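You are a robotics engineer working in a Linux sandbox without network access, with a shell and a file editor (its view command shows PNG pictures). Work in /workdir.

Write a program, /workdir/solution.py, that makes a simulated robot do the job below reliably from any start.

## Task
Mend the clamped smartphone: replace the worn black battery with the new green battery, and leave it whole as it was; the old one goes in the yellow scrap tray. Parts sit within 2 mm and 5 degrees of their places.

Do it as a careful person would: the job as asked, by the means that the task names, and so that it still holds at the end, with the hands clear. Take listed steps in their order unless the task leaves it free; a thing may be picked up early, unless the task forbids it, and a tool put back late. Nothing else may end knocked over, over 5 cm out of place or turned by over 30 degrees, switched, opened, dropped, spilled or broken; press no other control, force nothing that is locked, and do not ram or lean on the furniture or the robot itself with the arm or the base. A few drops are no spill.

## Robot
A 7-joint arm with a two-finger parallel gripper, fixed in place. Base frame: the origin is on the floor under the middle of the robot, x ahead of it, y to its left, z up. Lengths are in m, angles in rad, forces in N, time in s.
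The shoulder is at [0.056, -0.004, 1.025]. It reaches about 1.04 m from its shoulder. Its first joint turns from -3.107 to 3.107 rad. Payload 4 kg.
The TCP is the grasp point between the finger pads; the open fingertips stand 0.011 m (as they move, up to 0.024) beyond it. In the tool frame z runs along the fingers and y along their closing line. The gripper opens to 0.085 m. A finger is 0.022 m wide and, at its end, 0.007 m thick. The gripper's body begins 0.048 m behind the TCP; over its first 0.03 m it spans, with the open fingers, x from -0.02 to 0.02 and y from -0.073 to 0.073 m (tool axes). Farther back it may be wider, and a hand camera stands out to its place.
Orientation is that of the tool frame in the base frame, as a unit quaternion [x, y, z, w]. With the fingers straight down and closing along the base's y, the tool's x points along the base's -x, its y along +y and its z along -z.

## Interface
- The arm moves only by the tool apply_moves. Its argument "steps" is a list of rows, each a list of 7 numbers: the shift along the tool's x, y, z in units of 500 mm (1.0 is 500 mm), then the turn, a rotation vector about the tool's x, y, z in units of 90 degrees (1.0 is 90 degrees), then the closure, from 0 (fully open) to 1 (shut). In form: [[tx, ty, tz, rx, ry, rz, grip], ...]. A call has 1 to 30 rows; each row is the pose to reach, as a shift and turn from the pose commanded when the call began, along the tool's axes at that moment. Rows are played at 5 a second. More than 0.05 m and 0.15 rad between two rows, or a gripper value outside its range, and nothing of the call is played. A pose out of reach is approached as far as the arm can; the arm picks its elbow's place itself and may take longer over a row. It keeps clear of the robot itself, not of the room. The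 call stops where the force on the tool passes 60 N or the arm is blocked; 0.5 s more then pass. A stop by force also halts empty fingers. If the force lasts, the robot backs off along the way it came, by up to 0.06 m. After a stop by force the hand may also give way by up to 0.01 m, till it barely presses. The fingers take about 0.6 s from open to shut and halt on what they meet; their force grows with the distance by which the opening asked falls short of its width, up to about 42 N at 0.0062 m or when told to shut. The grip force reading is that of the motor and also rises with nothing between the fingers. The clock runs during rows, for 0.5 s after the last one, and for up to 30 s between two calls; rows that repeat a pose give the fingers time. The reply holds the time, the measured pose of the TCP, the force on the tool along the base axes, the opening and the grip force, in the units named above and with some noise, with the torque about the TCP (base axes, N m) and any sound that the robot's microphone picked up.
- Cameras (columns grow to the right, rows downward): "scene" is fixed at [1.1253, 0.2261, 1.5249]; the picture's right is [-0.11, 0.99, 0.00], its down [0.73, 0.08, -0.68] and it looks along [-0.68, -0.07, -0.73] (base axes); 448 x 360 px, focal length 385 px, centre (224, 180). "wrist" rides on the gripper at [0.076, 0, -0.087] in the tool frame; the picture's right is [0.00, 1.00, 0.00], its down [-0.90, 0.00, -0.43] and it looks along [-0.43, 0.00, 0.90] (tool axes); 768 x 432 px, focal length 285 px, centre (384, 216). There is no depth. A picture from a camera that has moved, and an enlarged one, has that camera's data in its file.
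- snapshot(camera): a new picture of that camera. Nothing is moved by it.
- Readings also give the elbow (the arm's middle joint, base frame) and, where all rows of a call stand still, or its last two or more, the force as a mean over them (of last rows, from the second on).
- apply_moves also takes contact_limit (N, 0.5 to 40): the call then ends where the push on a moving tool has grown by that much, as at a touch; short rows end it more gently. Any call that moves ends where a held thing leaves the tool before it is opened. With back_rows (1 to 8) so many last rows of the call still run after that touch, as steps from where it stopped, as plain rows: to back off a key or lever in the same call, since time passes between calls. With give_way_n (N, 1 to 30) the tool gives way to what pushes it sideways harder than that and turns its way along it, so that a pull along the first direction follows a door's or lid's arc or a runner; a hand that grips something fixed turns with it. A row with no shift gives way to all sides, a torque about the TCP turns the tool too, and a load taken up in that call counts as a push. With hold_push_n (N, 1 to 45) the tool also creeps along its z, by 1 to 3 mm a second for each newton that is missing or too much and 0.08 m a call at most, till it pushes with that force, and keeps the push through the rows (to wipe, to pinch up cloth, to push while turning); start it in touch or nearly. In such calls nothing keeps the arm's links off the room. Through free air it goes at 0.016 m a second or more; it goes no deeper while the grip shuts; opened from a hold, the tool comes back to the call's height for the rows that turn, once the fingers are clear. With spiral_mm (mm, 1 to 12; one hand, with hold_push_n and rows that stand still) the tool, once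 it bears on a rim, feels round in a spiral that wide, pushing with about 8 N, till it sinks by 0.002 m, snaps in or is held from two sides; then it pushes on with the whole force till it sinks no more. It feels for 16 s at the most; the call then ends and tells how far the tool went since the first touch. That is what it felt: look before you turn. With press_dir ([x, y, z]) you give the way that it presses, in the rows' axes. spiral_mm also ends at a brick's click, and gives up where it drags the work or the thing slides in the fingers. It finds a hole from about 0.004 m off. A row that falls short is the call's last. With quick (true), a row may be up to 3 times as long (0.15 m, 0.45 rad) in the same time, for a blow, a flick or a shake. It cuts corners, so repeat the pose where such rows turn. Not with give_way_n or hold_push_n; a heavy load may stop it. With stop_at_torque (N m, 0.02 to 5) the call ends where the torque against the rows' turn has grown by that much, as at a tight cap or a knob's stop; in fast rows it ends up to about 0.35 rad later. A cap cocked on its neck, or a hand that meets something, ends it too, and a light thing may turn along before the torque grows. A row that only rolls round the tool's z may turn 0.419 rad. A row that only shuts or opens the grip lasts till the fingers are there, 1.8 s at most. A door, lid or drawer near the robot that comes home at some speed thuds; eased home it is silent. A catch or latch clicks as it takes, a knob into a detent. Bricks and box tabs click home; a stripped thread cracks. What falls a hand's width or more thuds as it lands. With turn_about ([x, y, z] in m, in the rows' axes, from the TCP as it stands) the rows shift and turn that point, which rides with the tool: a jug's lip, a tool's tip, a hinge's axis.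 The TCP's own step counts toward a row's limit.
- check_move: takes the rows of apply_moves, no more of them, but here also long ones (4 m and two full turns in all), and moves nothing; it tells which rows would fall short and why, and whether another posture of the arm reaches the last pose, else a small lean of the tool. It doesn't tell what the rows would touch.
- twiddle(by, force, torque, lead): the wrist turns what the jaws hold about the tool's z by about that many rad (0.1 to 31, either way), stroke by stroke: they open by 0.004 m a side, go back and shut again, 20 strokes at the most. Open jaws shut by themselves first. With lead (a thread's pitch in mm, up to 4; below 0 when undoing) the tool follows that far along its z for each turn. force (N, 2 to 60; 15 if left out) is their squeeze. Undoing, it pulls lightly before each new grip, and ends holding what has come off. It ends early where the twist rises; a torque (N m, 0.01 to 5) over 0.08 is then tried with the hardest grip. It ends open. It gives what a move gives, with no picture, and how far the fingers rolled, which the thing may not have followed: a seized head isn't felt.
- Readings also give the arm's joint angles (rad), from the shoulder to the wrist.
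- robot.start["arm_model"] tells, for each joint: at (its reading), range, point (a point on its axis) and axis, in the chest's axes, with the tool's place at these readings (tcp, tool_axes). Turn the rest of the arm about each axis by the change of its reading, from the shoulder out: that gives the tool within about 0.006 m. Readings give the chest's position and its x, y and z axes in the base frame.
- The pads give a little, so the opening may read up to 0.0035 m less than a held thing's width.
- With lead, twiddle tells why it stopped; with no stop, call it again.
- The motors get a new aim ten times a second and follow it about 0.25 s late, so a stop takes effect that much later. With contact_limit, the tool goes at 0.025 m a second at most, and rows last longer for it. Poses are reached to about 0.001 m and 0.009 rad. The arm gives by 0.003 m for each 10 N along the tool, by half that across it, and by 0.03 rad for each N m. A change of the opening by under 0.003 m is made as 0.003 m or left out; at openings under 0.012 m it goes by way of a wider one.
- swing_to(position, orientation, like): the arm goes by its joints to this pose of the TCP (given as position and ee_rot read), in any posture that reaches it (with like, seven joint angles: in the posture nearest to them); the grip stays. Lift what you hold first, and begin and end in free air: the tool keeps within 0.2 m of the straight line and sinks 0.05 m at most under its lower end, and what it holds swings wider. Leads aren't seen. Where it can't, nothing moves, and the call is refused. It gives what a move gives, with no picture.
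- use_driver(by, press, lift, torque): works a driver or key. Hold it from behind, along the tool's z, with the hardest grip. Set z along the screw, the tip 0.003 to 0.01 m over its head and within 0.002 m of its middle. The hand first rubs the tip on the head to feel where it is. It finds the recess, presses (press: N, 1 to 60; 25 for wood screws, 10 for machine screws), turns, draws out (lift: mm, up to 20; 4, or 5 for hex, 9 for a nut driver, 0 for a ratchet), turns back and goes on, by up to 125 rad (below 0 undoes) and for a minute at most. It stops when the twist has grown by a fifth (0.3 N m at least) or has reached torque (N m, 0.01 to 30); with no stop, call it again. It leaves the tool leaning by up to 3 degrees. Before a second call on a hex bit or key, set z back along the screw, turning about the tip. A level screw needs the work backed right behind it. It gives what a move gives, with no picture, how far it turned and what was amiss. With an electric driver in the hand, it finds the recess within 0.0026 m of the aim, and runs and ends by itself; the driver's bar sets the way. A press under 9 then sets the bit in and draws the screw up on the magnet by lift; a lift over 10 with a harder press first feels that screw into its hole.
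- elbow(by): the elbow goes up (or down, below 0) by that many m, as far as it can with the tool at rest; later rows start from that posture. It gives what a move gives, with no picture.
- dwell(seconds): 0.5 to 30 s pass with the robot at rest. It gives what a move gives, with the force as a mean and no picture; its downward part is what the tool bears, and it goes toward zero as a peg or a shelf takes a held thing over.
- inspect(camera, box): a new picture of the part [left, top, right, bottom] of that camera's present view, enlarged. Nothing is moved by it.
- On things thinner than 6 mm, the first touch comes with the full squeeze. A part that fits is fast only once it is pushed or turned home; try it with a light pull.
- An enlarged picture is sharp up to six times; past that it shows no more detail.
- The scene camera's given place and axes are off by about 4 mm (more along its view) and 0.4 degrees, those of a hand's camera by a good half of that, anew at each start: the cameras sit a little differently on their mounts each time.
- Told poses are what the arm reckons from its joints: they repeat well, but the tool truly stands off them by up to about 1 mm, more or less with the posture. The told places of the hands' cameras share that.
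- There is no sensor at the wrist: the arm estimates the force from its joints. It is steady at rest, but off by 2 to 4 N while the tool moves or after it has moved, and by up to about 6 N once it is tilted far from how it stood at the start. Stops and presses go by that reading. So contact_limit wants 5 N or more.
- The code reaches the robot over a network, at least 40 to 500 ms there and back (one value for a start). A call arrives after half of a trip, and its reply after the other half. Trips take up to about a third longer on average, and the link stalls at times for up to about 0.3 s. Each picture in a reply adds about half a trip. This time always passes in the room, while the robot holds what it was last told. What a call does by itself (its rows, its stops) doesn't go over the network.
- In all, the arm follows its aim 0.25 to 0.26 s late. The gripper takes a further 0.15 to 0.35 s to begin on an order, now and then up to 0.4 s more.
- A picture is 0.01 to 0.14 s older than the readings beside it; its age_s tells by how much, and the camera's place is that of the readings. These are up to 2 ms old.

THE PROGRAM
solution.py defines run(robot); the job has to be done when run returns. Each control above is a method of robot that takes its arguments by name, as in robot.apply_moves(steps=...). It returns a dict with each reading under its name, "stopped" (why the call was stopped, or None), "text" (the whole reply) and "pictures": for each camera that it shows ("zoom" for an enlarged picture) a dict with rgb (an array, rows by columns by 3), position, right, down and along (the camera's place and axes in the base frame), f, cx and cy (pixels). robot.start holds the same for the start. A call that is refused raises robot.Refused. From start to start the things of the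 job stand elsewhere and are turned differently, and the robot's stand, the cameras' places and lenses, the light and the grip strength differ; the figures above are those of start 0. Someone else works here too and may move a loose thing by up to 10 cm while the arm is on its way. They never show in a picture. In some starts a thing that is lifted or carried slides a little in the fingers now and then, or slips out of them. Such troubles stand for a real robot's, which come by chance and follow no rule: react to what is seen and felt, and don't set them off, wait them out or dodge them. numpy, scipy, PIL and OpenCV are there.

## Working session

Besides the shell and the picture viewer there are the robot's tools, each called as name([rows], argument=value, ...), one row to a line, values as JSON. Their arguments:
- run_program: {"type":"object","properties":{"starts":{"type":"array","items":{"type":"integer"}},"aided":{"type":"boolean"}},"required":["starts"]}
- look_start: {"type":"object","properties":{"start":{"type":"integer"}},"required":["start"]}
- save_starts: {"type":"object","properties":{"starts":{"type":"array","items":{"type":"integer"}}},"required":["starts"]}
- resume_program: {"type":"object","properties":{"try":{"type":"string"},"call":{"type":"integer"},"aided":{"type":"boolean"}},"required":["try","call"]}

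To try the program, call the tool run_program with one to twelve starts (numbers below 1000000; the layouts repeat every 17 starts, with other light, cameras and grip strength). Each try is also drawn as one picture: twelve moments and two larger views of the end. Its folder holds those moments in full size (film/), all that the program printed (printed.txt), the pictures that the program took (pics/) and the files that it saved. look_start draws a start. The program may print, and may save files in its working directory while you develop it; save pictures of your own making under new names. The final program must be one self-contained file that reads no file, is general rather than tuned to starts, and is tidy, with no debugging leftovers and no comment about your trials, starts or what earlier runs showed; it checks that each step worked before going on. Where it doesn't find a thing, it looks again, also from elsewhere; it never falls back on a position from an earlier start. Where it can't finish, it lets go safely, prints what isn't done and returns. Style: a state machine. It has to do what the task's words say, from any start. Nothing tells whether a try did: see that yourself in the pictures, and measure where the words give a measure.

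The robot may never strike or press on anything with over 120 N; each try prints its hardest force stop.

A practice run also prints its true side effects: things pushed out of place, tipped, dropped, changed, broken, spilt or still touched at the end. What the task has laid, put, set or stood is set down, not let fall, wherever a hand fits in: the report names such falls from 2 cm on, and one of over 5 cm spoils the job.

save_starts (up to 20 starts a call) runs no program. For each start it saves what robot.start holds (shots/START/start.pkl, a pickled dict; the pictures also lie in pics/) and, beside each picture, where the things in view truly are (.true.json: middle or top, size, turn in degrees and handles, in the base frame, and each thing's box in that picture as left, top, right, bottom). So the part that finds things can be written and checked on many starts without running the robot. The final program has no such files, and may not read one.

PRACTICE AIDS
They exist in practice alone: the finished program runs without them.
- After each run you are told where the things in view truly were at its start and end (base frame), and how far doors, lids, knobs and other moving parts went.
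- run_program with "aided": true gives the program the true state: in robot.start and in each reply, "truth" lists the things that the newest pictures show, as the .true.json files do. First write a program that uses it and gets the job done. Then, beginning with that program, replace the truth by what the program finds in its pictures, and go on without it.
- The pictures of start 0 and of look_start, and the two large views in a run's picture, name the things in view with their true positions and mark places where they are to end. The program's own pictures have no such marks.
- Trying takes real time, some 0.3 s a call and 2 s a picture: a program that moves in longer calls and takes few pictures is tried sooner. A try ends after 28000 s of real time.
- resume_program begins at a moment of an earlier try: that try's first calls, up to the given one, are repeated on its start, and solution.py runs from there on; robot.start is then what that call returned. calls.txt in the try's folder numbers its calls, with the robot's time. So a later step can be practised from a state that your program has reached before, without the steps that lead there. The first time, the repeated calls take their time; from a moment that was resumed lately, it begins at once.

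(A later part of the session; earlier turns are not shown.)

View /tmp/a.png

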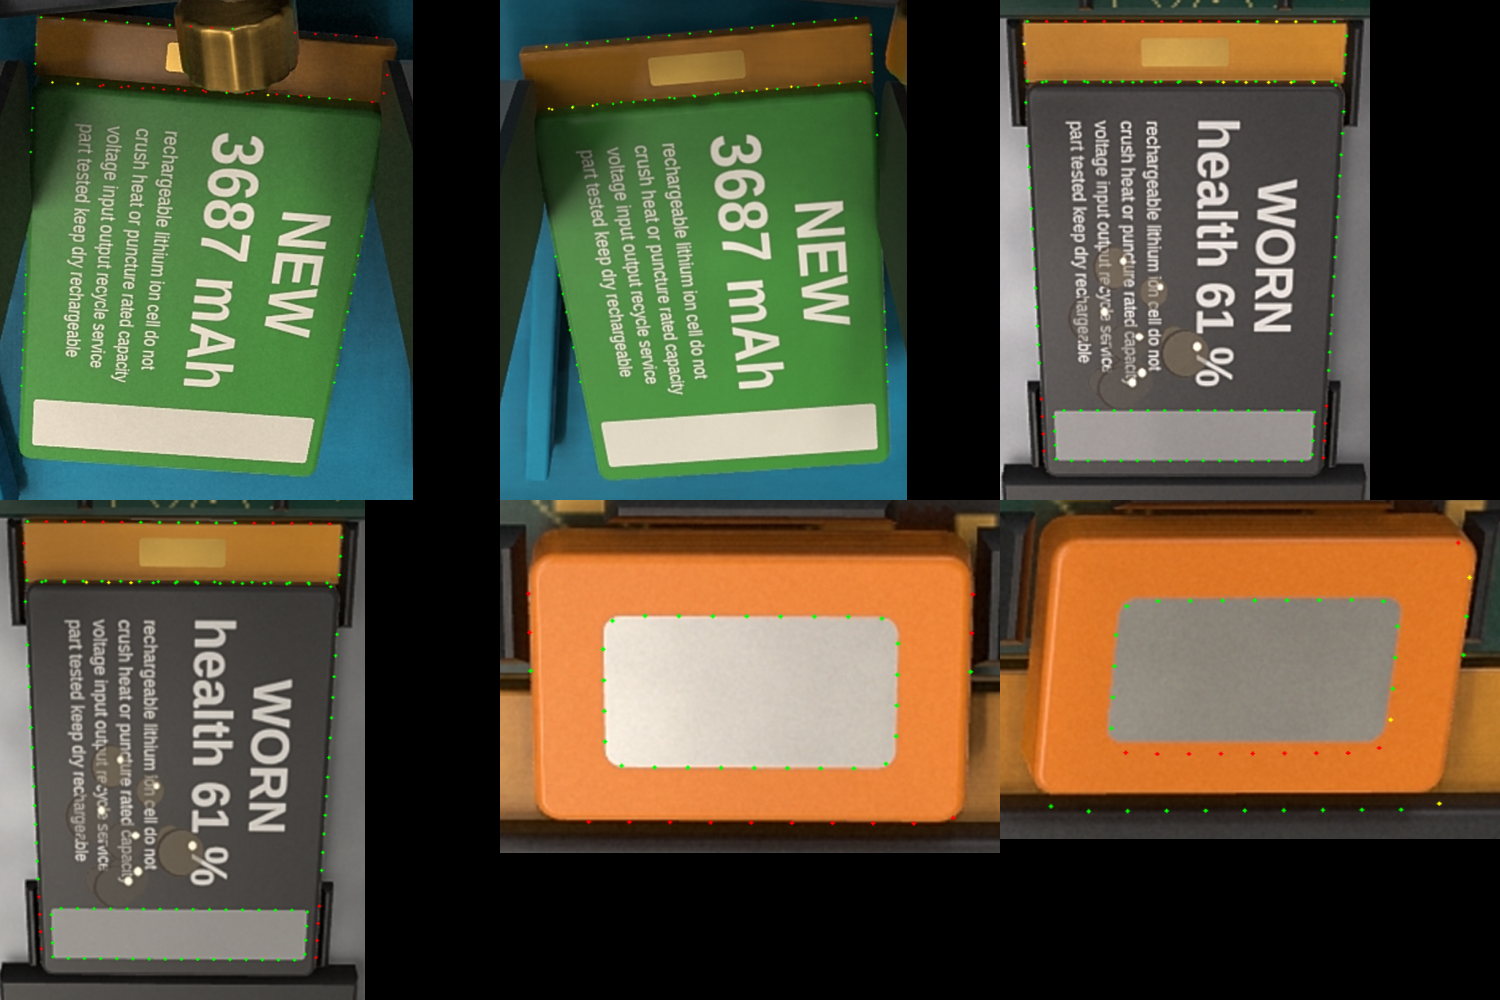

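```bash
cd /workdir && cat build.sh && cat src/a_geometry.py src/b_models.py src/c_vision.py
```

```text
#!/bin/bash
cd /workdir; cat src/[a-f]_*.py > solution.py
if [ "$1" = trace ]; then cat dev/trace.py >> solution.py; fi
python -c "import ast;ast.parse(open('/workdir/solution.py').read())" && wc -l solution.py
"""Replace the battery of a clamped smartphone.

Cover, coil plate and connector come off and are laid aside, the worn battery goes to the scrap
tray, then the new battery and the three parts are pressed home in the reverse order.

Lengths are in mm and poses are 4x4 matrices in the base frame, unless a name says otherwise.
"""
from dataclasses import dataclass, field
from enum import Enum, auto
from itertools import product

import cv2
import numpy as np
from scipy.spatial.transform import Rotation

UP = np.array([0.0, 0.0, 1.0])


# ---------------------------------------------------------------- geometry

def pose(position=(0, 0, 0), turn=(0, 0, 0)):
    matrix = np.eye(4)
    matrix[:3, :3] = Rotation.from_rotvec(np.array(turn, float)).as_matrix()
    matrix[:3, 3] = position
    return matrix


def flat(x, y, z, yaw=0.0):
    return pose((x, y, z), (0, 0, yaw))


def moved(matrix, shift):
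    return pose(shift) @ matrix


def apply(matrix, points):
    return np.asarray(points, float) @ matrix[:3, :3].T + matrix[:3, 3]


def between(a, b):
    """Pose b as seen from pose a."""
    return np.linalg.solve(a, b)


def turn_of(matrix):
    return Rotation.from_matrix(matrix[:3, :3]).as_rotvec()


def yaw_of(matrix):
    return np.arctan2(matrix[1, 0], matrix[0, 0])


def tilt_of(matrix):
    return np.arccos(min(1.0, abs(matrix[2, 2])))


def wrap(angle):
    return (angle + np.pi) % (2 * np.pi) - np.pi


def ramp(value, low, high):
    return np.clip((value - low) / (high - low), 0, 1)


def fingertip(width):
    """How far the fingertips stand beyond the TCP at this opening (four-bar linkage)."""
    link = 57.15
    return 10.2 + link * (np.sqrt(1 - (width / 2 / link - 0.087) ** 2) - 0.755)


# ---------------------------------------------------------------- shapes of the things

@dataclass(frozen=True)
class Patch:
    """A rounded rectangle of one colour. Its sides keep that colour down to `foot` (None: no clear edge)."""
    colour: str
    x: float
    y: float
    length: float
    width: float
    radius: float
    top: float
    foot: float

    def distance(self, x, y):
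        """Signed distance from the outline, negative inside."""
        dx = np.abs(x - self.x) - self.length / 2 + self.radius
        dy = np.abs(y - self.y) - self.width / 2 + self.radius
        outside = np.hypot(np.maximum(dx, 0), np.maximum(dy, 0))
        return outside + np.minimum(np.maximum(dx, dy), 0) - self.radius

    def outline(self, count):
        """Evenly spaced points of the outline, and their outward normals."""
        angle = np.linspace(0, 2 * np.pi, 360, endpoint=False) + np.pi / 360
        ray = np.stack([np.cos(angle), np.sin(angle)], 1)
        core = np.array([self.length, self.width]) / 2 - self.radius
        line = np.sign(ray) * core + self.radius * ray
        line = np.vstack([line, line[:1]])
        run = np.r_[0, np.cumsum(np.linalg.norm(np.diff(line, axis=0), axis=1))]
        at = (np.arange(count) + 0.5) * run[-1] / count
        points = np.stack([np.interp(at, run, line[:, k]) for k in (0, 1)], 1)
        normals = points - np.clip(points, -core, core)
        return points + (self.x, self.y), normals / np.linalg.norm(normals, axis=1, keepdims=True)


def disc(colour, x, y, diameter, top):
    return Patch(colour, x, y, diameter, diameter, diameter / 2, top, top)


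def block(x0, x1, y0, y1, top):
    return Patch('plain', (x0 + x1) / 2, (y0 + y1) / 2, x1 - x0, y1 - y0, 0.1, top, 0)


@dataclass(frozen=True, eq=False)
class Thing:
    """A thing's own frame lies under its middle; x runs along the phone when it is seated."""
    name: str
    size: tuple
    patches: tuple
    symmetric: bool = False     # looks the same after half a turn
    seat: tuple = None          # its place in the station's frame
    hold: tuple = None          # best x of the fingers, and height of their tips
    leeway: tuple = None        # how far both may be off when it is put into the phone
    handle: int = 0             # the patch that the fingers close on
    ways: tuple = (0, 1, 2, 3)  # quarter turns of the hand with which it can be gripped
    snaps: bool = True          # is heard going home; otherwise it only sinks to its floor

    def corners(self):
        return np.array(list(product((-0.5, 0.5), (-0.5, 0.5), (0, 1)))) * self.size


def battery(name, colour):
    patches = (Patch(colour, 4, 0, 63.3, 43.75, 2.1, 4.4, 1.3), Patch('orange', -32, 0, 7.7, 43.8, 0.3, 2.5, 0),
               Patch('light', 27.7, 0, 9.1, 40, 0.3, 5, 5))
    return Thing(name, (72, 44, 5), patches, seat=(17, 0, 24), hold=(0, 0.7), leeway=(7, 1.5),
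                 ways=(0, 2), snaps=False)


COVER = Thing('back cover', (147, 72, 21),
              (Patch('blue', 0, 0, 146.6, 71.2, 8.4, 7.9, None), disc('light', 4, 0, 35.6, 21),
               disc('dark', -57.9, 16.9, 11.7, 12.2), disc('dark', -43.9, 16.9, 11.7, 12.2)),
              seat=(0, 0, 24), hold=(4, 11.5), leeway=(8, 5), handle=1)
PLATE = Thing('coil plate', (78, 56, 3),
              (Patch('dark', 0, 0, 77.8, 55.8, 0.5, 3, 0.6), disc('orange', -6, 0, 44.05, 3.5),
               disc('plain', -6, 0, 19.45, 3.5)),
              seat=(29, 0, 29), hold=(0, -2), leeway=(12, 3))
CONNECTOR = Thing('connector', (16, 24, 4.4),
                  (Patch('orange', 0, 0, 16, 24, 1.8, 3.9, None), Patch('plain', 0, 0, 9, 16, 1.4, 4.25, 4.25)),
                  symmetric=True, seat=(-20.8, 0, 26.7), hold=(-3, 1.2), leeway=(3, 1.5))
WORN = battery('worn battery', 'dark')
FRESH = battery('new battery', 'green')
TRAY = Thing('scrap tray', (85, 125, 20), (Patch('yellow', 0, 0, 85, 125, 7, 19.3, None),), symmetric=True)
TRAY_WALL, TRAY_FLOOR = 4.5, 4.0

# The repair station; its frame lies on the mat under the middle of the clamped phone.
RIB_TOP = 7
STATION = Thing('station', (635, 190, 34), (
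    block(-310, 325, -105, 85, 0), block(-99, 99, -50, 50, 12), block(-72, 72, -36, 36, 24),      # mat, holder, phone
    block(-86, 86, -20, 20, 24), block(85, 104, -8, 8, 28),                                       # clamp
    block(-67, -19, -30, 30, 26.8), block(-65, -36, -27, -2, 30), block(-66, -38, 10, 24, 33),    # board
    block(52, 68, -30, 30, 29), *(block(59, 63, y - 2, y + 2, 34) for y in (-18, 18)),            # pegs
    *(block(x, x + 15, y - 1, y + 1, 27.5) for x in (-19, 37) for y in (-23.3, 23.3)),            # rails
    *(block(135, 195, y - 2, y + 2, RIB_TOP) for y in (-72, -46, 22, 48)),
    *(block(x - 2, x + 2, -85, 15, RIB_TOP) for x in (-278, -246))))

# Where parts can lie so that the fingers get round them again: x, y, z and yaw at the station.
ACROSS = -np.pi / 2
RESTS = {
    COVER: [(-180, -10, 0, ACROSS), (-200, -10, 0, ACROSS), (-160, -10, 0, ACROSS)],
    PLATE: [(-262, -35, RIB_TOP, ACROSS), (165, -59, RIB_TOP, 0), (165, 35, RIB_TOP, 0)],
    CONNECTOR: [(-121, 0, 0, 0), (-121, -65, 0, 0), (-121, 55, 0, 0), (0, -80, 0, 0)],
    FRESH: [(165, -59, RIB_TOP, 0), (165, 35, RIB_TOP, 0)],
    WORN: [(165, -59, RIB_TOP, 0), (165, 35, RIB_TOP, 0)],
}


# ---------------------------------------------------------------- seeing

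HUES = {'orange': (0, 14, 34, 44, 0.35, 0.55), 'yellow': (24, 33, 54, 68, 0.45, 0.6),
        'green': (70, 95, 145, 170, 0.15, 0.35), 'blue': (203, 213, 240, 260, 0.12, 0.3)}


def likeness(rgb, colour):
    """How well each pixel fits a named colour, from 0 to 1."""
    hue, saturation, value = np.moveaxis(cv2.cvtColor(rgb, cv2.COLOR_RGB2HSV), -1, 0)
    saturation = saturation * value / (value + 15)
    if colour in HUES:
        a, b, c, d, pale, full = HUES[colour]
        return ramp(hue, a, b) * ramp(hue, d, c) * ramp(saturation, pale, full)
    plain, bright = ramp(saturation, 0.42, 0.2), ramp(np.log(value + 1), 3.5, 5.4)
    return plain * {'light': bright, 'dark': 1 - bright, 'plain': 1}[colour]


class View:
    """A picture with its camera. `mount` is the correction of the camera's told pose."""

    def __init__(self, picture, mount=None, tool=None, opening=0.0):
        self.rgb = np.asarray(picture['rgb'], np.float32)
        self.focal = picture['f']
        self.centre = np.array([picture['cx'], picture['cy']])
        axes = np.stack([picture[key] for key in ('right', 'down', 'along')], 1)
        self.told = pose(1000 * np.array(picture['position']), Rotation.from_matrix(axes).as_rotvec())
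        self.camera = self.told if mount is None else self.told @ mount
        self.tool, self.opening = tool, opening

    def project(self, points):
        local = apply(np.linalg.inv(self.camera), points)
        return self.centre + self.focal * local[..., :2] / np.maximum(local[..., 2:], 1)

    def pixel_size(self, point):
        return max(apply(np.linalg.inv(self.camera), point)[2], 1) / self.focal

    def sample(self, points, spacing):
        """Colours at a grid of points, smoothed to suit their spacing."""
        blur = 0.4 * spacing / self.pixel_size(points.reshape(-1, 3).mean(0))
        rgb = cv2.GaussianBlur(self.rgb, (0, 0), blur) if blur > 0.5 else self.rgb
        pixels = (self.project(points) - 0.5).astype(np.float32)
        return cv2.remap(rgb, pixels, None, cv2.INTER_LINEAR, borderMode=cv2.BORDER_REPLICATE)

    def shows(self, points):
        """Which points are in the picture and not behind the hand."""
        pixels = self.project(points)
        seen = ((pixels > 2) & (pixels < np.array(self.rgb.shape[1::-1]) - 2)).all(-1)
        if self.tool is None:
            return seen
        to_tool = np.linalg.inv(self.tool)
        eye = apply(to_tool, self.camera[:3, 3])
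        ray = apply(to_tool, points) - eye
        for x in (13, 0, -13):
            share = np.minimum((eye[0] - x) / np.maximum(-ray[..., 0], 1e-6), 1)
            px, py, pz = np.moveaxis(eye + share[..., None] * ray, -1, 0)
            span = self.opening / 2 + 10 + 1.1 * (fingertip(self.opening) - pz)
            finger = (pz < fingertip(self.opening) + 2) & (abs(py) > self.opening / 2 - 1.5) & (abs(py) < span)
            seen &= ~((px < 13.5) & (finger | (pz < -32)))
        return seen


def candidates(thing, view, centre, reach, count=2):
    """Likely poses of a thing lying level at the height of `centre`, within `reach` of it."""
    cell = max(0.9, max(thing.size) / 55)
    half = np.hypot(*thing.size[:2]) / 2 + 4 * cell
    axis = np.arange(-round((reach + half) / cell), round((reach + half) / cell) + 1) * cell
    grid = np.stack([*np.meshgrid(axis, axis), np.zeros((len(axis),) * 2)], -1) + centre
    maps = []
    for patch in thing.patches:
        points = grid + UP * patch.top
        maps.append((likeness(view.sample(points, cell), patch.colour) * view.shows(points)).astype(np.float32))
    margin = round(half / cell)
    kx, ky = np.meshgrid(*[np.arange(-margin, margin + 1) * cell] * 2)
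    found = []
    for yaw in np.radians(np.arange(0, 360, 7.5)):
        x, y = kx * np.cos(yaw) + ky * np.sin(yaw), ky * np.cos(yaw) - kx * np.sin(yaw)
        distances = [patch.distance(x, y) for patch in thing.patches]
        score = 1.0
        for k, distance in enumerate(distances):
            inside = (distance < 0) & np.all([later > 0 for later in distances[k + 1:]], axis=0)
            around = (distance > 0) & (distance < 3 * cell)
            kernel = (inside / inside.sum() - 0.6 * around / around.sum()).astype(np.float32)
            score = score * (0.05 + np.maximum(cv2.matchTemplate(maps[k], kernel, cv2.TM_CCORR), 0))
        row, column = np.unravel_index(score.argmax(), score.shape)
        found.append((score.max() ** (1 / len(maps)), flat(*grid[row + margin, column + margin], yaw)))
    best = []
    for score, place in sorted(found, key=lambda entry: -entry[0]):
        if score > 0.25 and not any(alike(place, other, 10, 0.5) for other in best):
            best.append(place)
    return best[:count]


def alike(a, b, distance, angle):
    gap = between(a, b)
    return np.linalg.norm(gap[:3, 3]) < distance and np.linalg.norm(turn_of(gap)) < angle


def find_edges(thing, place, view, reach):
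    """Search across each outline of a thing at `place` for the edge of its colour.

    Gives the model points, the planes through the camera that hold the edges found (in the
    camera's axes), each point's share of its outline, and the number of outlines in view.
    """
    side, steps = 3, 8
    step = max(reach / steps, 0.7 * view.pixel_size(place[:3, 3]))
    offsets = np.arange(-steps - side, steps + side + 1) * step
    eye = apply(np.linalg.inv(place), view.camera[:3, 3])
    points, planes, shares, shown = [], [], [], 0
    for patch in thing.patches:
        xy, normal = patch.outline(int(14 + (patch.length + patch.width) / 2))
        facing = ((eye[:2] - xy) * normal).sum(1) > 0
        point = np.c_[xy, np.where(facing, patch.foot or 0, patch.top)]
        across = np.c_[normal, np.zeros(len(xy))] @ place[:3, :3].T
        along = np.cross(place[:3, 2], across)
        line = apply(place, point)[:, None] + offsets[:, None] * across[:, None]
        strip = view.sample(np.concatenate([line + shift * along[:, None] for shift in (-0.6, 0, 0.6)], 1), step)
        profile = strip.reshape(len(xy), 3, -1, 3).mean(1)
        windows = np.lib.stride_tricks.sliding_window_view(likeness(profile, patch.colour), 2 * side + 1, 1)
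        drop = windows[..., :side].mean(-1) - windows[..., -side:].mean(-1)
        middle = offsets[side:-side]
        best = (drop * (1 - 0.3 * (middle / middle[-1]) ** 2) * (abs(middle) < reach + step)).argmax(1)
        rows = np.arange(len(xy))
        colours = profile[rows[:, None], best[:, None] + np.arange(2 * side + 1)]
        contrast = colours[:, 0] - colours[:, -1]
        share = np.einsum('nkc,nc->nk', colours - colours[:, -1:], contrast)
        share = np.clip(share / ((contrast ** 2).sum(1, keepdims=True) + 1e-6), 0, 1)
        edge = line[rows, best] + ((share.sum(1) - 0.5) * step)[:, None] * across
        plane = np.cross(edge - view.camera[:3, 3], along) @ view.camera[:3, :3]
        seen = view.shows(apply(place, point)) & view.shows(edge) & ~(facing & (patch.foot is None))
        good = seen & (drop[rows, best] > 0.2)
        points.append(point[good])
        planes.append(plane[good] / np.linalg.norm(plane[good], axis=1, keepdims=True))
        shares.append(np.full(good.sum(), 1 / max(seen.sum(), len(xy) / 3)))
        shown += min(1, 3 * seen.mean())
    return np.vstack(points), np.vstack(planes), np.concatenate(shares), shown


def fit(thing, guess, views, slack, reach=4.0, mount_slack=None):
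    """Fit a thing's outlines to the views, starting from `guess`.

    `slack` is how far the pose may be off in each of its six ways (mm, rad). With `mount_slack`
    the camera's mount is fitted too. Gives the pose, the share of the outline in view that was
    matched, and the further correction of the mount.
    """
    spread = np.array([*slack, *(mount_slack or ())], float)
    state = np.zeros(len(spread))
    cameras = [view.camera for view in views]

    def unpack(x):
        return guess @ pose(x[:3], x[3:6]), pose(x[6:9], x[9:]) if mount_slack else np.eye(4)

    def misfit(x):
        place, mount = unpack(x)
        return np.concatenate([(apply(between(camera @ mount, place), points) * planes).sum(1)
                               for camera, (points, planes, *_) in zip(cameras, edges)])

    for scope in (reach, reach, reach / 2, 1.5, 1.0, 0.8):
        edges = [find_edges(thing, unpack(state)[0], view, scope) for view in views]
        for _ in range(4):
            error = misfit(state)
            slope = np.stack([(misfit(state + 1e-4 * unit) - error) / 1e-4 for unit in np.eye(len(state))], 1)
            weight = 4 / (1 + (error / (0.3 * scope)) ** 2) ** 2
            normal = slope.T @ (weight[:, None] * slope) + np.diag(spread ** -2)
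            state -= np.linalg.solve(normal, slope.T @ (weight * error) + state / spread ** 2)
        for view, camera in zip(views, cameras):
            view.camera = camera @ unpack(state)[1]
    blur = max(0.4, 0.6 * views[0].pixel_size(guess[:3, 3]))
    matched = np.concatenate([shares for _, _, shares, _ in edges])[abs(misfit(state)) < blur].sum()
    quality = matched / max(0.8 * len(thing.patches), sum(shown for *_, shown in edges))
    place, mount = unpack(state)
    return place, quality, mount
```

```bash
cd /workdir && cat src/d_arm.py src/e_grasp.py
```

```text
# ---------------------------------------------------------------- moving

FULL_OPENING = 85.0
SQUEEZE = 8.0                       # opening asked below a thing's width for the full grip force
TOUCH = 6.0                         # N
DOWN = pose(turn=(0, np.pi, 0))     # the tool over a thing: fingers down, closing across it


class Mishap(Exception):
    """A step went wrong; the job can go on after a new look."""


class Arm:
    """Moves the tool to poses in the base frame."""

    def __init__(self, robot):
        self.robot, self.reply = robot, robot.start
        self.aim, self.opening = self.tool, FULL_OPENING
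        self.held_width = None
        self.sounds = ''
        model = robot.start['arm_model']
        points = 1000 * np.array(model['point'])
        self.shoulder = points[1] + 1000 * np.array(robot.start['chest position'])
        self.span = np.linalg.norm(np.diff(points[[1, 3, 5]], axis=0), axis=1).sum()
        self.hand_length = np.linalg.norm(1000 * np.array(model['tcp']) - points[5])

    @property
    def tool(self):
        return pose(1000 * np.array(self.reply['position']), Rotation.from_quat(self.reply['ee_rot']).as_rotvec())

    @property
    def width(self):
        return 1000 * self.reply['width']

    @property
    def force(self):
        return np.array(self.reply['contact_force'])

    def holding(self):
        return self.held_width is not None and self.width > self.held_width - SQUEEZE / 2

    def overreach(self, target):
        """How far the wrist would lie outside the arm's reach (below 0: inside)."""
        return np.linalg.norm(apply(target, (0, 0, -self.hand_length)) - self.shoulder) - self.span + 10

    def leaned(self, target):
        """`target`, leaned outward about the TCP as far as is needed to reach it."""
        axis = np.cross(target[:3, 3] - self.shoulder, UP)
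        for _ in range(40):
            if self.overreach(target) < 0:
                break
            target = target @ pose(turn=0.01 * axis / np.linalg.norm(axis) @ target[:3, :3])
        return target

    def swing(self, target):
        """The turn about the vertical that leads to `target`, and the last joint's angle there."""
        def bearing(tool):
            x, y = tool[:2, 3] - self.shoulder[:2]
            return np.arctan2(y, x)
        now = self.reply['joint angles'][6]
        carried = wrap(bearing(target) - bearing(self.aim))
        then = wrap(now + yaw_of(target) - yaw_of(self.aim) - carried)
        return then - now + carried, then

    def reaches(self, target):
        return self.overreach(target) < 0 and abs(self.swing(target)[1]) < 2.7

    def play(self, poses, **options):
        """Run one call through these poses. False if it ended short of the last one."""
        steps = [between(self.aim, target) for target in poses]
        closure = float(np.clip(1 - self.opening / FULL_OPENING, 0, 1))
        rows = [[*map(float, step[:3, 3] / 500), *map(float, turn_of(step) / (np.pi / 2)), closure] for step in steps]
        self.reply = self.robot.apply_moves(steps=rows, **options)
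        text, stop = self.reply['text'], self.reply['stopped'] or ''
        self.sounds += ' '.join(line for line in text.splitlines() if line.startswith('heard'))
        if 'out of reach' in text:
            self.aim = self.tool
            raise Mishap('a place is out of reach')
        if "row's line" in text:
            line = poses[-1][:3, 3] - self.aim[:3, 3]
            got = (self.tool[:3, 3] - self.aim[:3, 3]) @ line / max(line @ line, 1e-9)
            self.aim = moved(self.aim, got * line)
        else:
            self.aim = self.tool if stop else poses[-1]
            error = between(self.aim, self.tool)
            if np.linalg.norm(error[:3, 3]) < 2 and len(poses) > 1 and not options:
                self.aim = self.aim @ pose(0.3 * error[:3, 3], 0.3 * turn_of(error))     # the reckoning drifts
        if self.held_width and not self.holding():
            raise Mishap('it slipped out of the fingers')
        if stop and 'left the tool' not in stop and 'contact_limit' not in options:
            raise Mishap('the hand met something')
        return not stop

    def path(self, start, target, count):
        """`count` poses along the straight way, turning the way that the last joint allows."""
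        swing = self.swing(target)[0]
        rest = turn_of(between(pose(turn=swing * UP) @ start, target))
        poses = []
        for share in np.arange(1, count + 1) / count:
            poses.append(pose(turn=share * swing * UP) @ start @ pose(turn=share * rest))
            poses[-1][:3, 3] = (1 - share) * start[:3, 3] + share * target[:3, 3]
        return poses

    def move(self, target, stride=40.0, touch=False):
        """Go straight to `target`. With `touch`, stop at a contact and give False."""
        options = {'contact_limit': TOUCH} if touch else {}
        target = self.leaned(target)
        for _ in range(12):
            turn = abs(self.swing(target)[0]) + np.arccos(min(1, self.aim[:3, 2] @ target[:3, 2]))
            count = int(max(np.linalg.norm(target[:3, 3] - self.aim[:3, 3]) / stride, turn / 0.13)) + 1
            poses = self.path(self.aim, target, count)[:min(30, int(1.8 * count / max(turn, 0.01)))]
            if self.play(poses, **options):
                if len(poses) == count:
                    return True
            elif 'left the tool' not in self.reply['stopped']:
                return False
        raise Mishap('the arm does not get there')

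    def shift(self, vector, **options):
        return self.move(moved(self.aim, vector), **options)

    def travel(self, target, height, stride=40.0):
        """Go to `target` with the TCP no lower than `height` on the way."""
        if self.aim[2, 3] < height - 2:
            self.shift(UP * (height - self.aim[2, 3]), stride=stride)
        self.move(moved(target, UP * max(0, height - target[2, 3])), stride)
        if target[2, 3] < height:
            self.move(target, stride)

    def set_opening(self, opening):
        self.opening = float(np.clip(opening, 0, FULL_OPENING))
        self.play([self.aim])

    def level(self, height):
        """Bring the TCP to a height more exactly than one move does, unless something bears it up."""
        for _ in range(5):
            error = height - self.tool[2, 3]
            borne = self.tool[2, 3] - self.aim[2, 3]
            if borne > 1.8:
                self.shift(UP * borne)
            if borne > 1.8 or abs(error) < 0.3:
                break
            self.shift(UP * 0.8 * error)

    def lower(self, target, overshoot):
        """Come down onto `target` by touch. Gives how far above it the tool stopped."""
        for _ in range(3):
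            before = self.tool[2, 3]
            free = self.shift(UP * (target[2, 3] - overshoot - self.aim[2, 3]), stride=2, touch=True)
            gap = self.tool[2, 3] - target[2, 3]
            if free or gap < 2.5 or before - self.tool[2, 3] < 1:
                break
        if free and overshoot:
            self.shift(UP * (self.tool[2, 3] - self.aim[2, 3]))
        return gap

    def release(self, room):
        self.held_width = None
        self.set_opening(self.width + room)


class Eyes:
    """Takes pictures, and keeps the correction of the hand camera's mount."""

    def __init__(self, robot, arm):
        self.robot, self.arm = robot, arm
        self.mount = np.eye(4)
        self.blank = robot.start['pictures']['wrist']
        self.in_tool = between(arm.tool, View(self.blank).told)

    def view(self, reply, name):
        return View(reply['pictures'][name], self.mount, self.arm.tool, self.arm.width)

    def wide(self):
        return self.view(self.robot.snapshot(camera='wrist'), 'wrist')

    def scene(self):
        return View(self.robot.snapshot(camera='scene')['pictures']['scene'])

    def close(self, thing, place, margin):
        """An enlarged picture of a thing and `margin` around it."""
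        lens = View(self.blank)
        lens.camera = self.arm.tool @ self.in_tool @ self.mount
        pixels = lens.project(apply(place, thing.corners() + np.sign(thing.corners()) * (margin, margin, 0)))
        frame = np.array(lens.rgb.shape[1::-1])
        size = frame * np.clip((np.ptp(pixels, axis=0) / frame).max(), 1 / 6, 1)
        corner = np.clip((pixels.min(0) + pixels.max(0) - size) / 2, 0, frame - size)
        box = [int(round(value)) for value in (*corner, *(corner + size))]
        return self.view(self.robot.inspect(camera='wrist', box=box), 'zoom')


# ---------------------------------------------------------------- choosing a grip

# A finger's underside from its pad outward: distance from the pad's face, height over the tip, half width.
FINGER = ((0, 0, 12), (2.6, 0, 12), (5.2, 0, 12), (7.8, 0, 12), (10.4, 5.4, 12), (13, 5.4, 12), (14.5, 8.5, 12),
          (16, 11, 12), (18.5, 19, 14), (21, 24, 14), (24, 29, 14), (27, 33, 14), (30, 38, 14))


@dataclass
class Grasp:
    tool: np.ndarray
    part: np.ndarray    # the part's pose once the fingers have shut on it
    width: float
    opening: float
    score: float = 0.0


def surface(thing, place, points):
    """Height of a thing's top over each point; far below where it isn't."""
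    x, y, _ = apply(np.linalg.inv(place), np.c_[points[:, :2], np.full(len(points), place[2, 3])]).T
    top = np.max([np.where(patch.distance(x, y) < 0, patch.top, -1000) for patch in thing.patches], axis=0)
    if thing is TRAY:
        top = np.where(TRAY.patches[0].distance(x, y) < -TRAY_WALL, TRAY_FLOOR, top)
    return apply(place, np.c_[x, y, top])[:, 2]


def terrain(station, places):
    """A function that gives the height of the station, or of what lies on it, under points."""
    def ground(points):
        heights = [surface(thing, place, points) + 1 for thing, place in places.items()]
        return np.max([np.maximum(surface(STATION, station, points), station[2, 3] - 2), *heights], axis=0)
    return ground


def finger_points(*openings):
    """The undersides of both fingers at these openings, in the tool's frame."""
    return np.array([(x * half, side * (opening / 2 + out), fingertip(opening) - height)
                     for opening, (out, height, half) in product(openings, FINGER)
                     for x, side in product(np.linspace(-1, 1, 11), (-1, 1))])


def plain_grasp(thing, place):
    """The grip with which a part goes into the phone and comes out of it."""
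    width = thing.patches[thing.handle].width
    x, tip = thing.hold
    return Grasp(place @ pose((x, 0, tip + fingertip(width))) @ DOWN, place, width, width + 8)


def grasps(thing, place, ground, twists):
    """All grips on a loose thing for which the fingers find room over `ground`.

    They differ in the side that is gripped, the room left before closing, the place along that side,
    the skew of the hand against a sloping thing, and the twist that closing gives to the thing.
    """
    handle = thing.patches[thing.handle]
    length, width = thing.size[:2] if thing.handle == 0 else (handle.length, handle.width)
    top = thing.size[2]
    depth = top - thing.hold[1]
    for quarter, room, twist in product(thing.ways, (8, 5.5, 3.5), twists):
        across, along = (length, width) if quarter % 2 else (width, length)
        touch = across / np.cos(twist) + 22 * np.tan(abs(twist))
        if touch + room > FULL_OPENING - 1:
            continue
        fingers = finger_points(across + 2, (across + touch + room) / 2 + 1, touch + room)
        base = place @ flat(thing.hold[0] if thing.handle or quarter == 0 else 0, 0, 0, quarter * np.pi / 2)
        upright = flat(*base[:3, 3], yaw_of(base))
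        slope = turn_of(between(upright, base))[0]
        skews = [skew for skew in (0, 0.05, 0.1, 0.2) if skew < abs(slope) - 0.03] + [abs(slope)]
        sideways = max(along / 2 - 5, 0) if thing.handle == 0 else 0
        for offset, skew in product(np.unique(np.linspace(-sideways, sideways, 25)), skews):
            middle = base @ pose((offset, 0, top / 2))
            tool = upright @ pose(turn=(slope - np.sign(slope) * skew, 0, 0)) @ pose(turn=twist * UP) @ DOWN
            tool[:3, 3] = middle[:3, 3]
            edges = apply(between(tool, middle), [(0, side * across / 2, top / 2) for side in (-1, 1)])[:, 2]
            tool = tool @ pose((0, 0, edges.max() + depth - fingertip(across)))
            points = apply(tool, fingers)
            lift = max(0, (ground(points) + 0.6 - points[:, 2]).max() / abs(tool[2, 2]))
            if depth - lift > min(2.7, top - 1):
                score = (min(depth - lift, 3.6) + 0.1 * room - 0.03 * abs(offset) - (0, 0.9, 1.2, 0.9)[quarter]
                         - 3 * skew - (1.2 if skew > 0.11 else 0) - 3 * abs(twist))
                part = middle @ pose(turn=twist * UP) @ between(middle, place)
                yield Grasp(tool @ pose((0, 0, -lift)), part, across, touch + room, score)


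def plan_grasp(thing, place, ground, arm, failed=()):
    """The best grip on a loose thing, or None. Grips like the `failed` ones come last."""
    for twists, repeats in (((0,), 0), ((-0.12, 0.12, -0.24, 0.24), 0), ((0,), 1)):
        for grasp in sorted(grasps(thing, place, ground, twists), key=lambda grasp: -grasp.score):
            if arm.reaches(grasp.tool) and sum(alike(grasp.tool, tool, 9, 0.1) for tool in failed) <= repeats:
                return grasp
    return None


def plan_push(thing, place, ground, fixture, arm):
    """A push with shut fingers that takes a hemmed-in thing to where it can be gripped.

    Gives the tool's pose at its beginning and its way, or None. `fixture` is the ground that can't yield.
    """
    fingers = finger_points(0)
    under = np.array(list(product(*[np.linspace(-0.46, 0.46, 20)] * 2, [0]))) * thing.size
    best, best_score = None, -np.inf
    for quarter, distance in product(range(4), (8, 13, 18, 24, 32, 45)):
        base = place @ flat(0, 0, 0, quarter * np.pi / 2)
        ahead = flat(0, 0, 0, yaw_of(base))[:3, 0]
        load = apply(place, under) + ahead * distance
        if (fixture(load) > load[:, 2] + 2.5).any():
            continue
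        for aside, back in product((0, -9, 9, -15, 15), (8.5, 15)):
            tip = apply(base, (-thing.size[quarter % 2] / 2 - back, aside, 0))
            tool = flat(*tip + UP * fingertip(0), yaw_of(base) + np.pi / 2) @ DOWN
            way = ahead * (distance + back - 7)
            points = apply(tool, fingers)
            swept = np.vstack([points + share * way for share in np.linspace(0, 1, 5)])
            rise = max(0.3, (ground(swept) + 0.6 - swept[:, 2]).max())
            if rise < 2.4 and (surface(thing, place, points) < points[:, 2] + rise).all() and arm.reaches(tool):
                grasp = plan_grasp(thing, moved(place, ahead * distance), ground, arm)
                score = (grasp.score if grasp else -5) - 0.02 * distance - (ground(load) > load[:, 2] + 2.5).any()
                if score > best_score:
                    best, best_score = (moved(tool, UP * rise), way), score
                break
    return best
```

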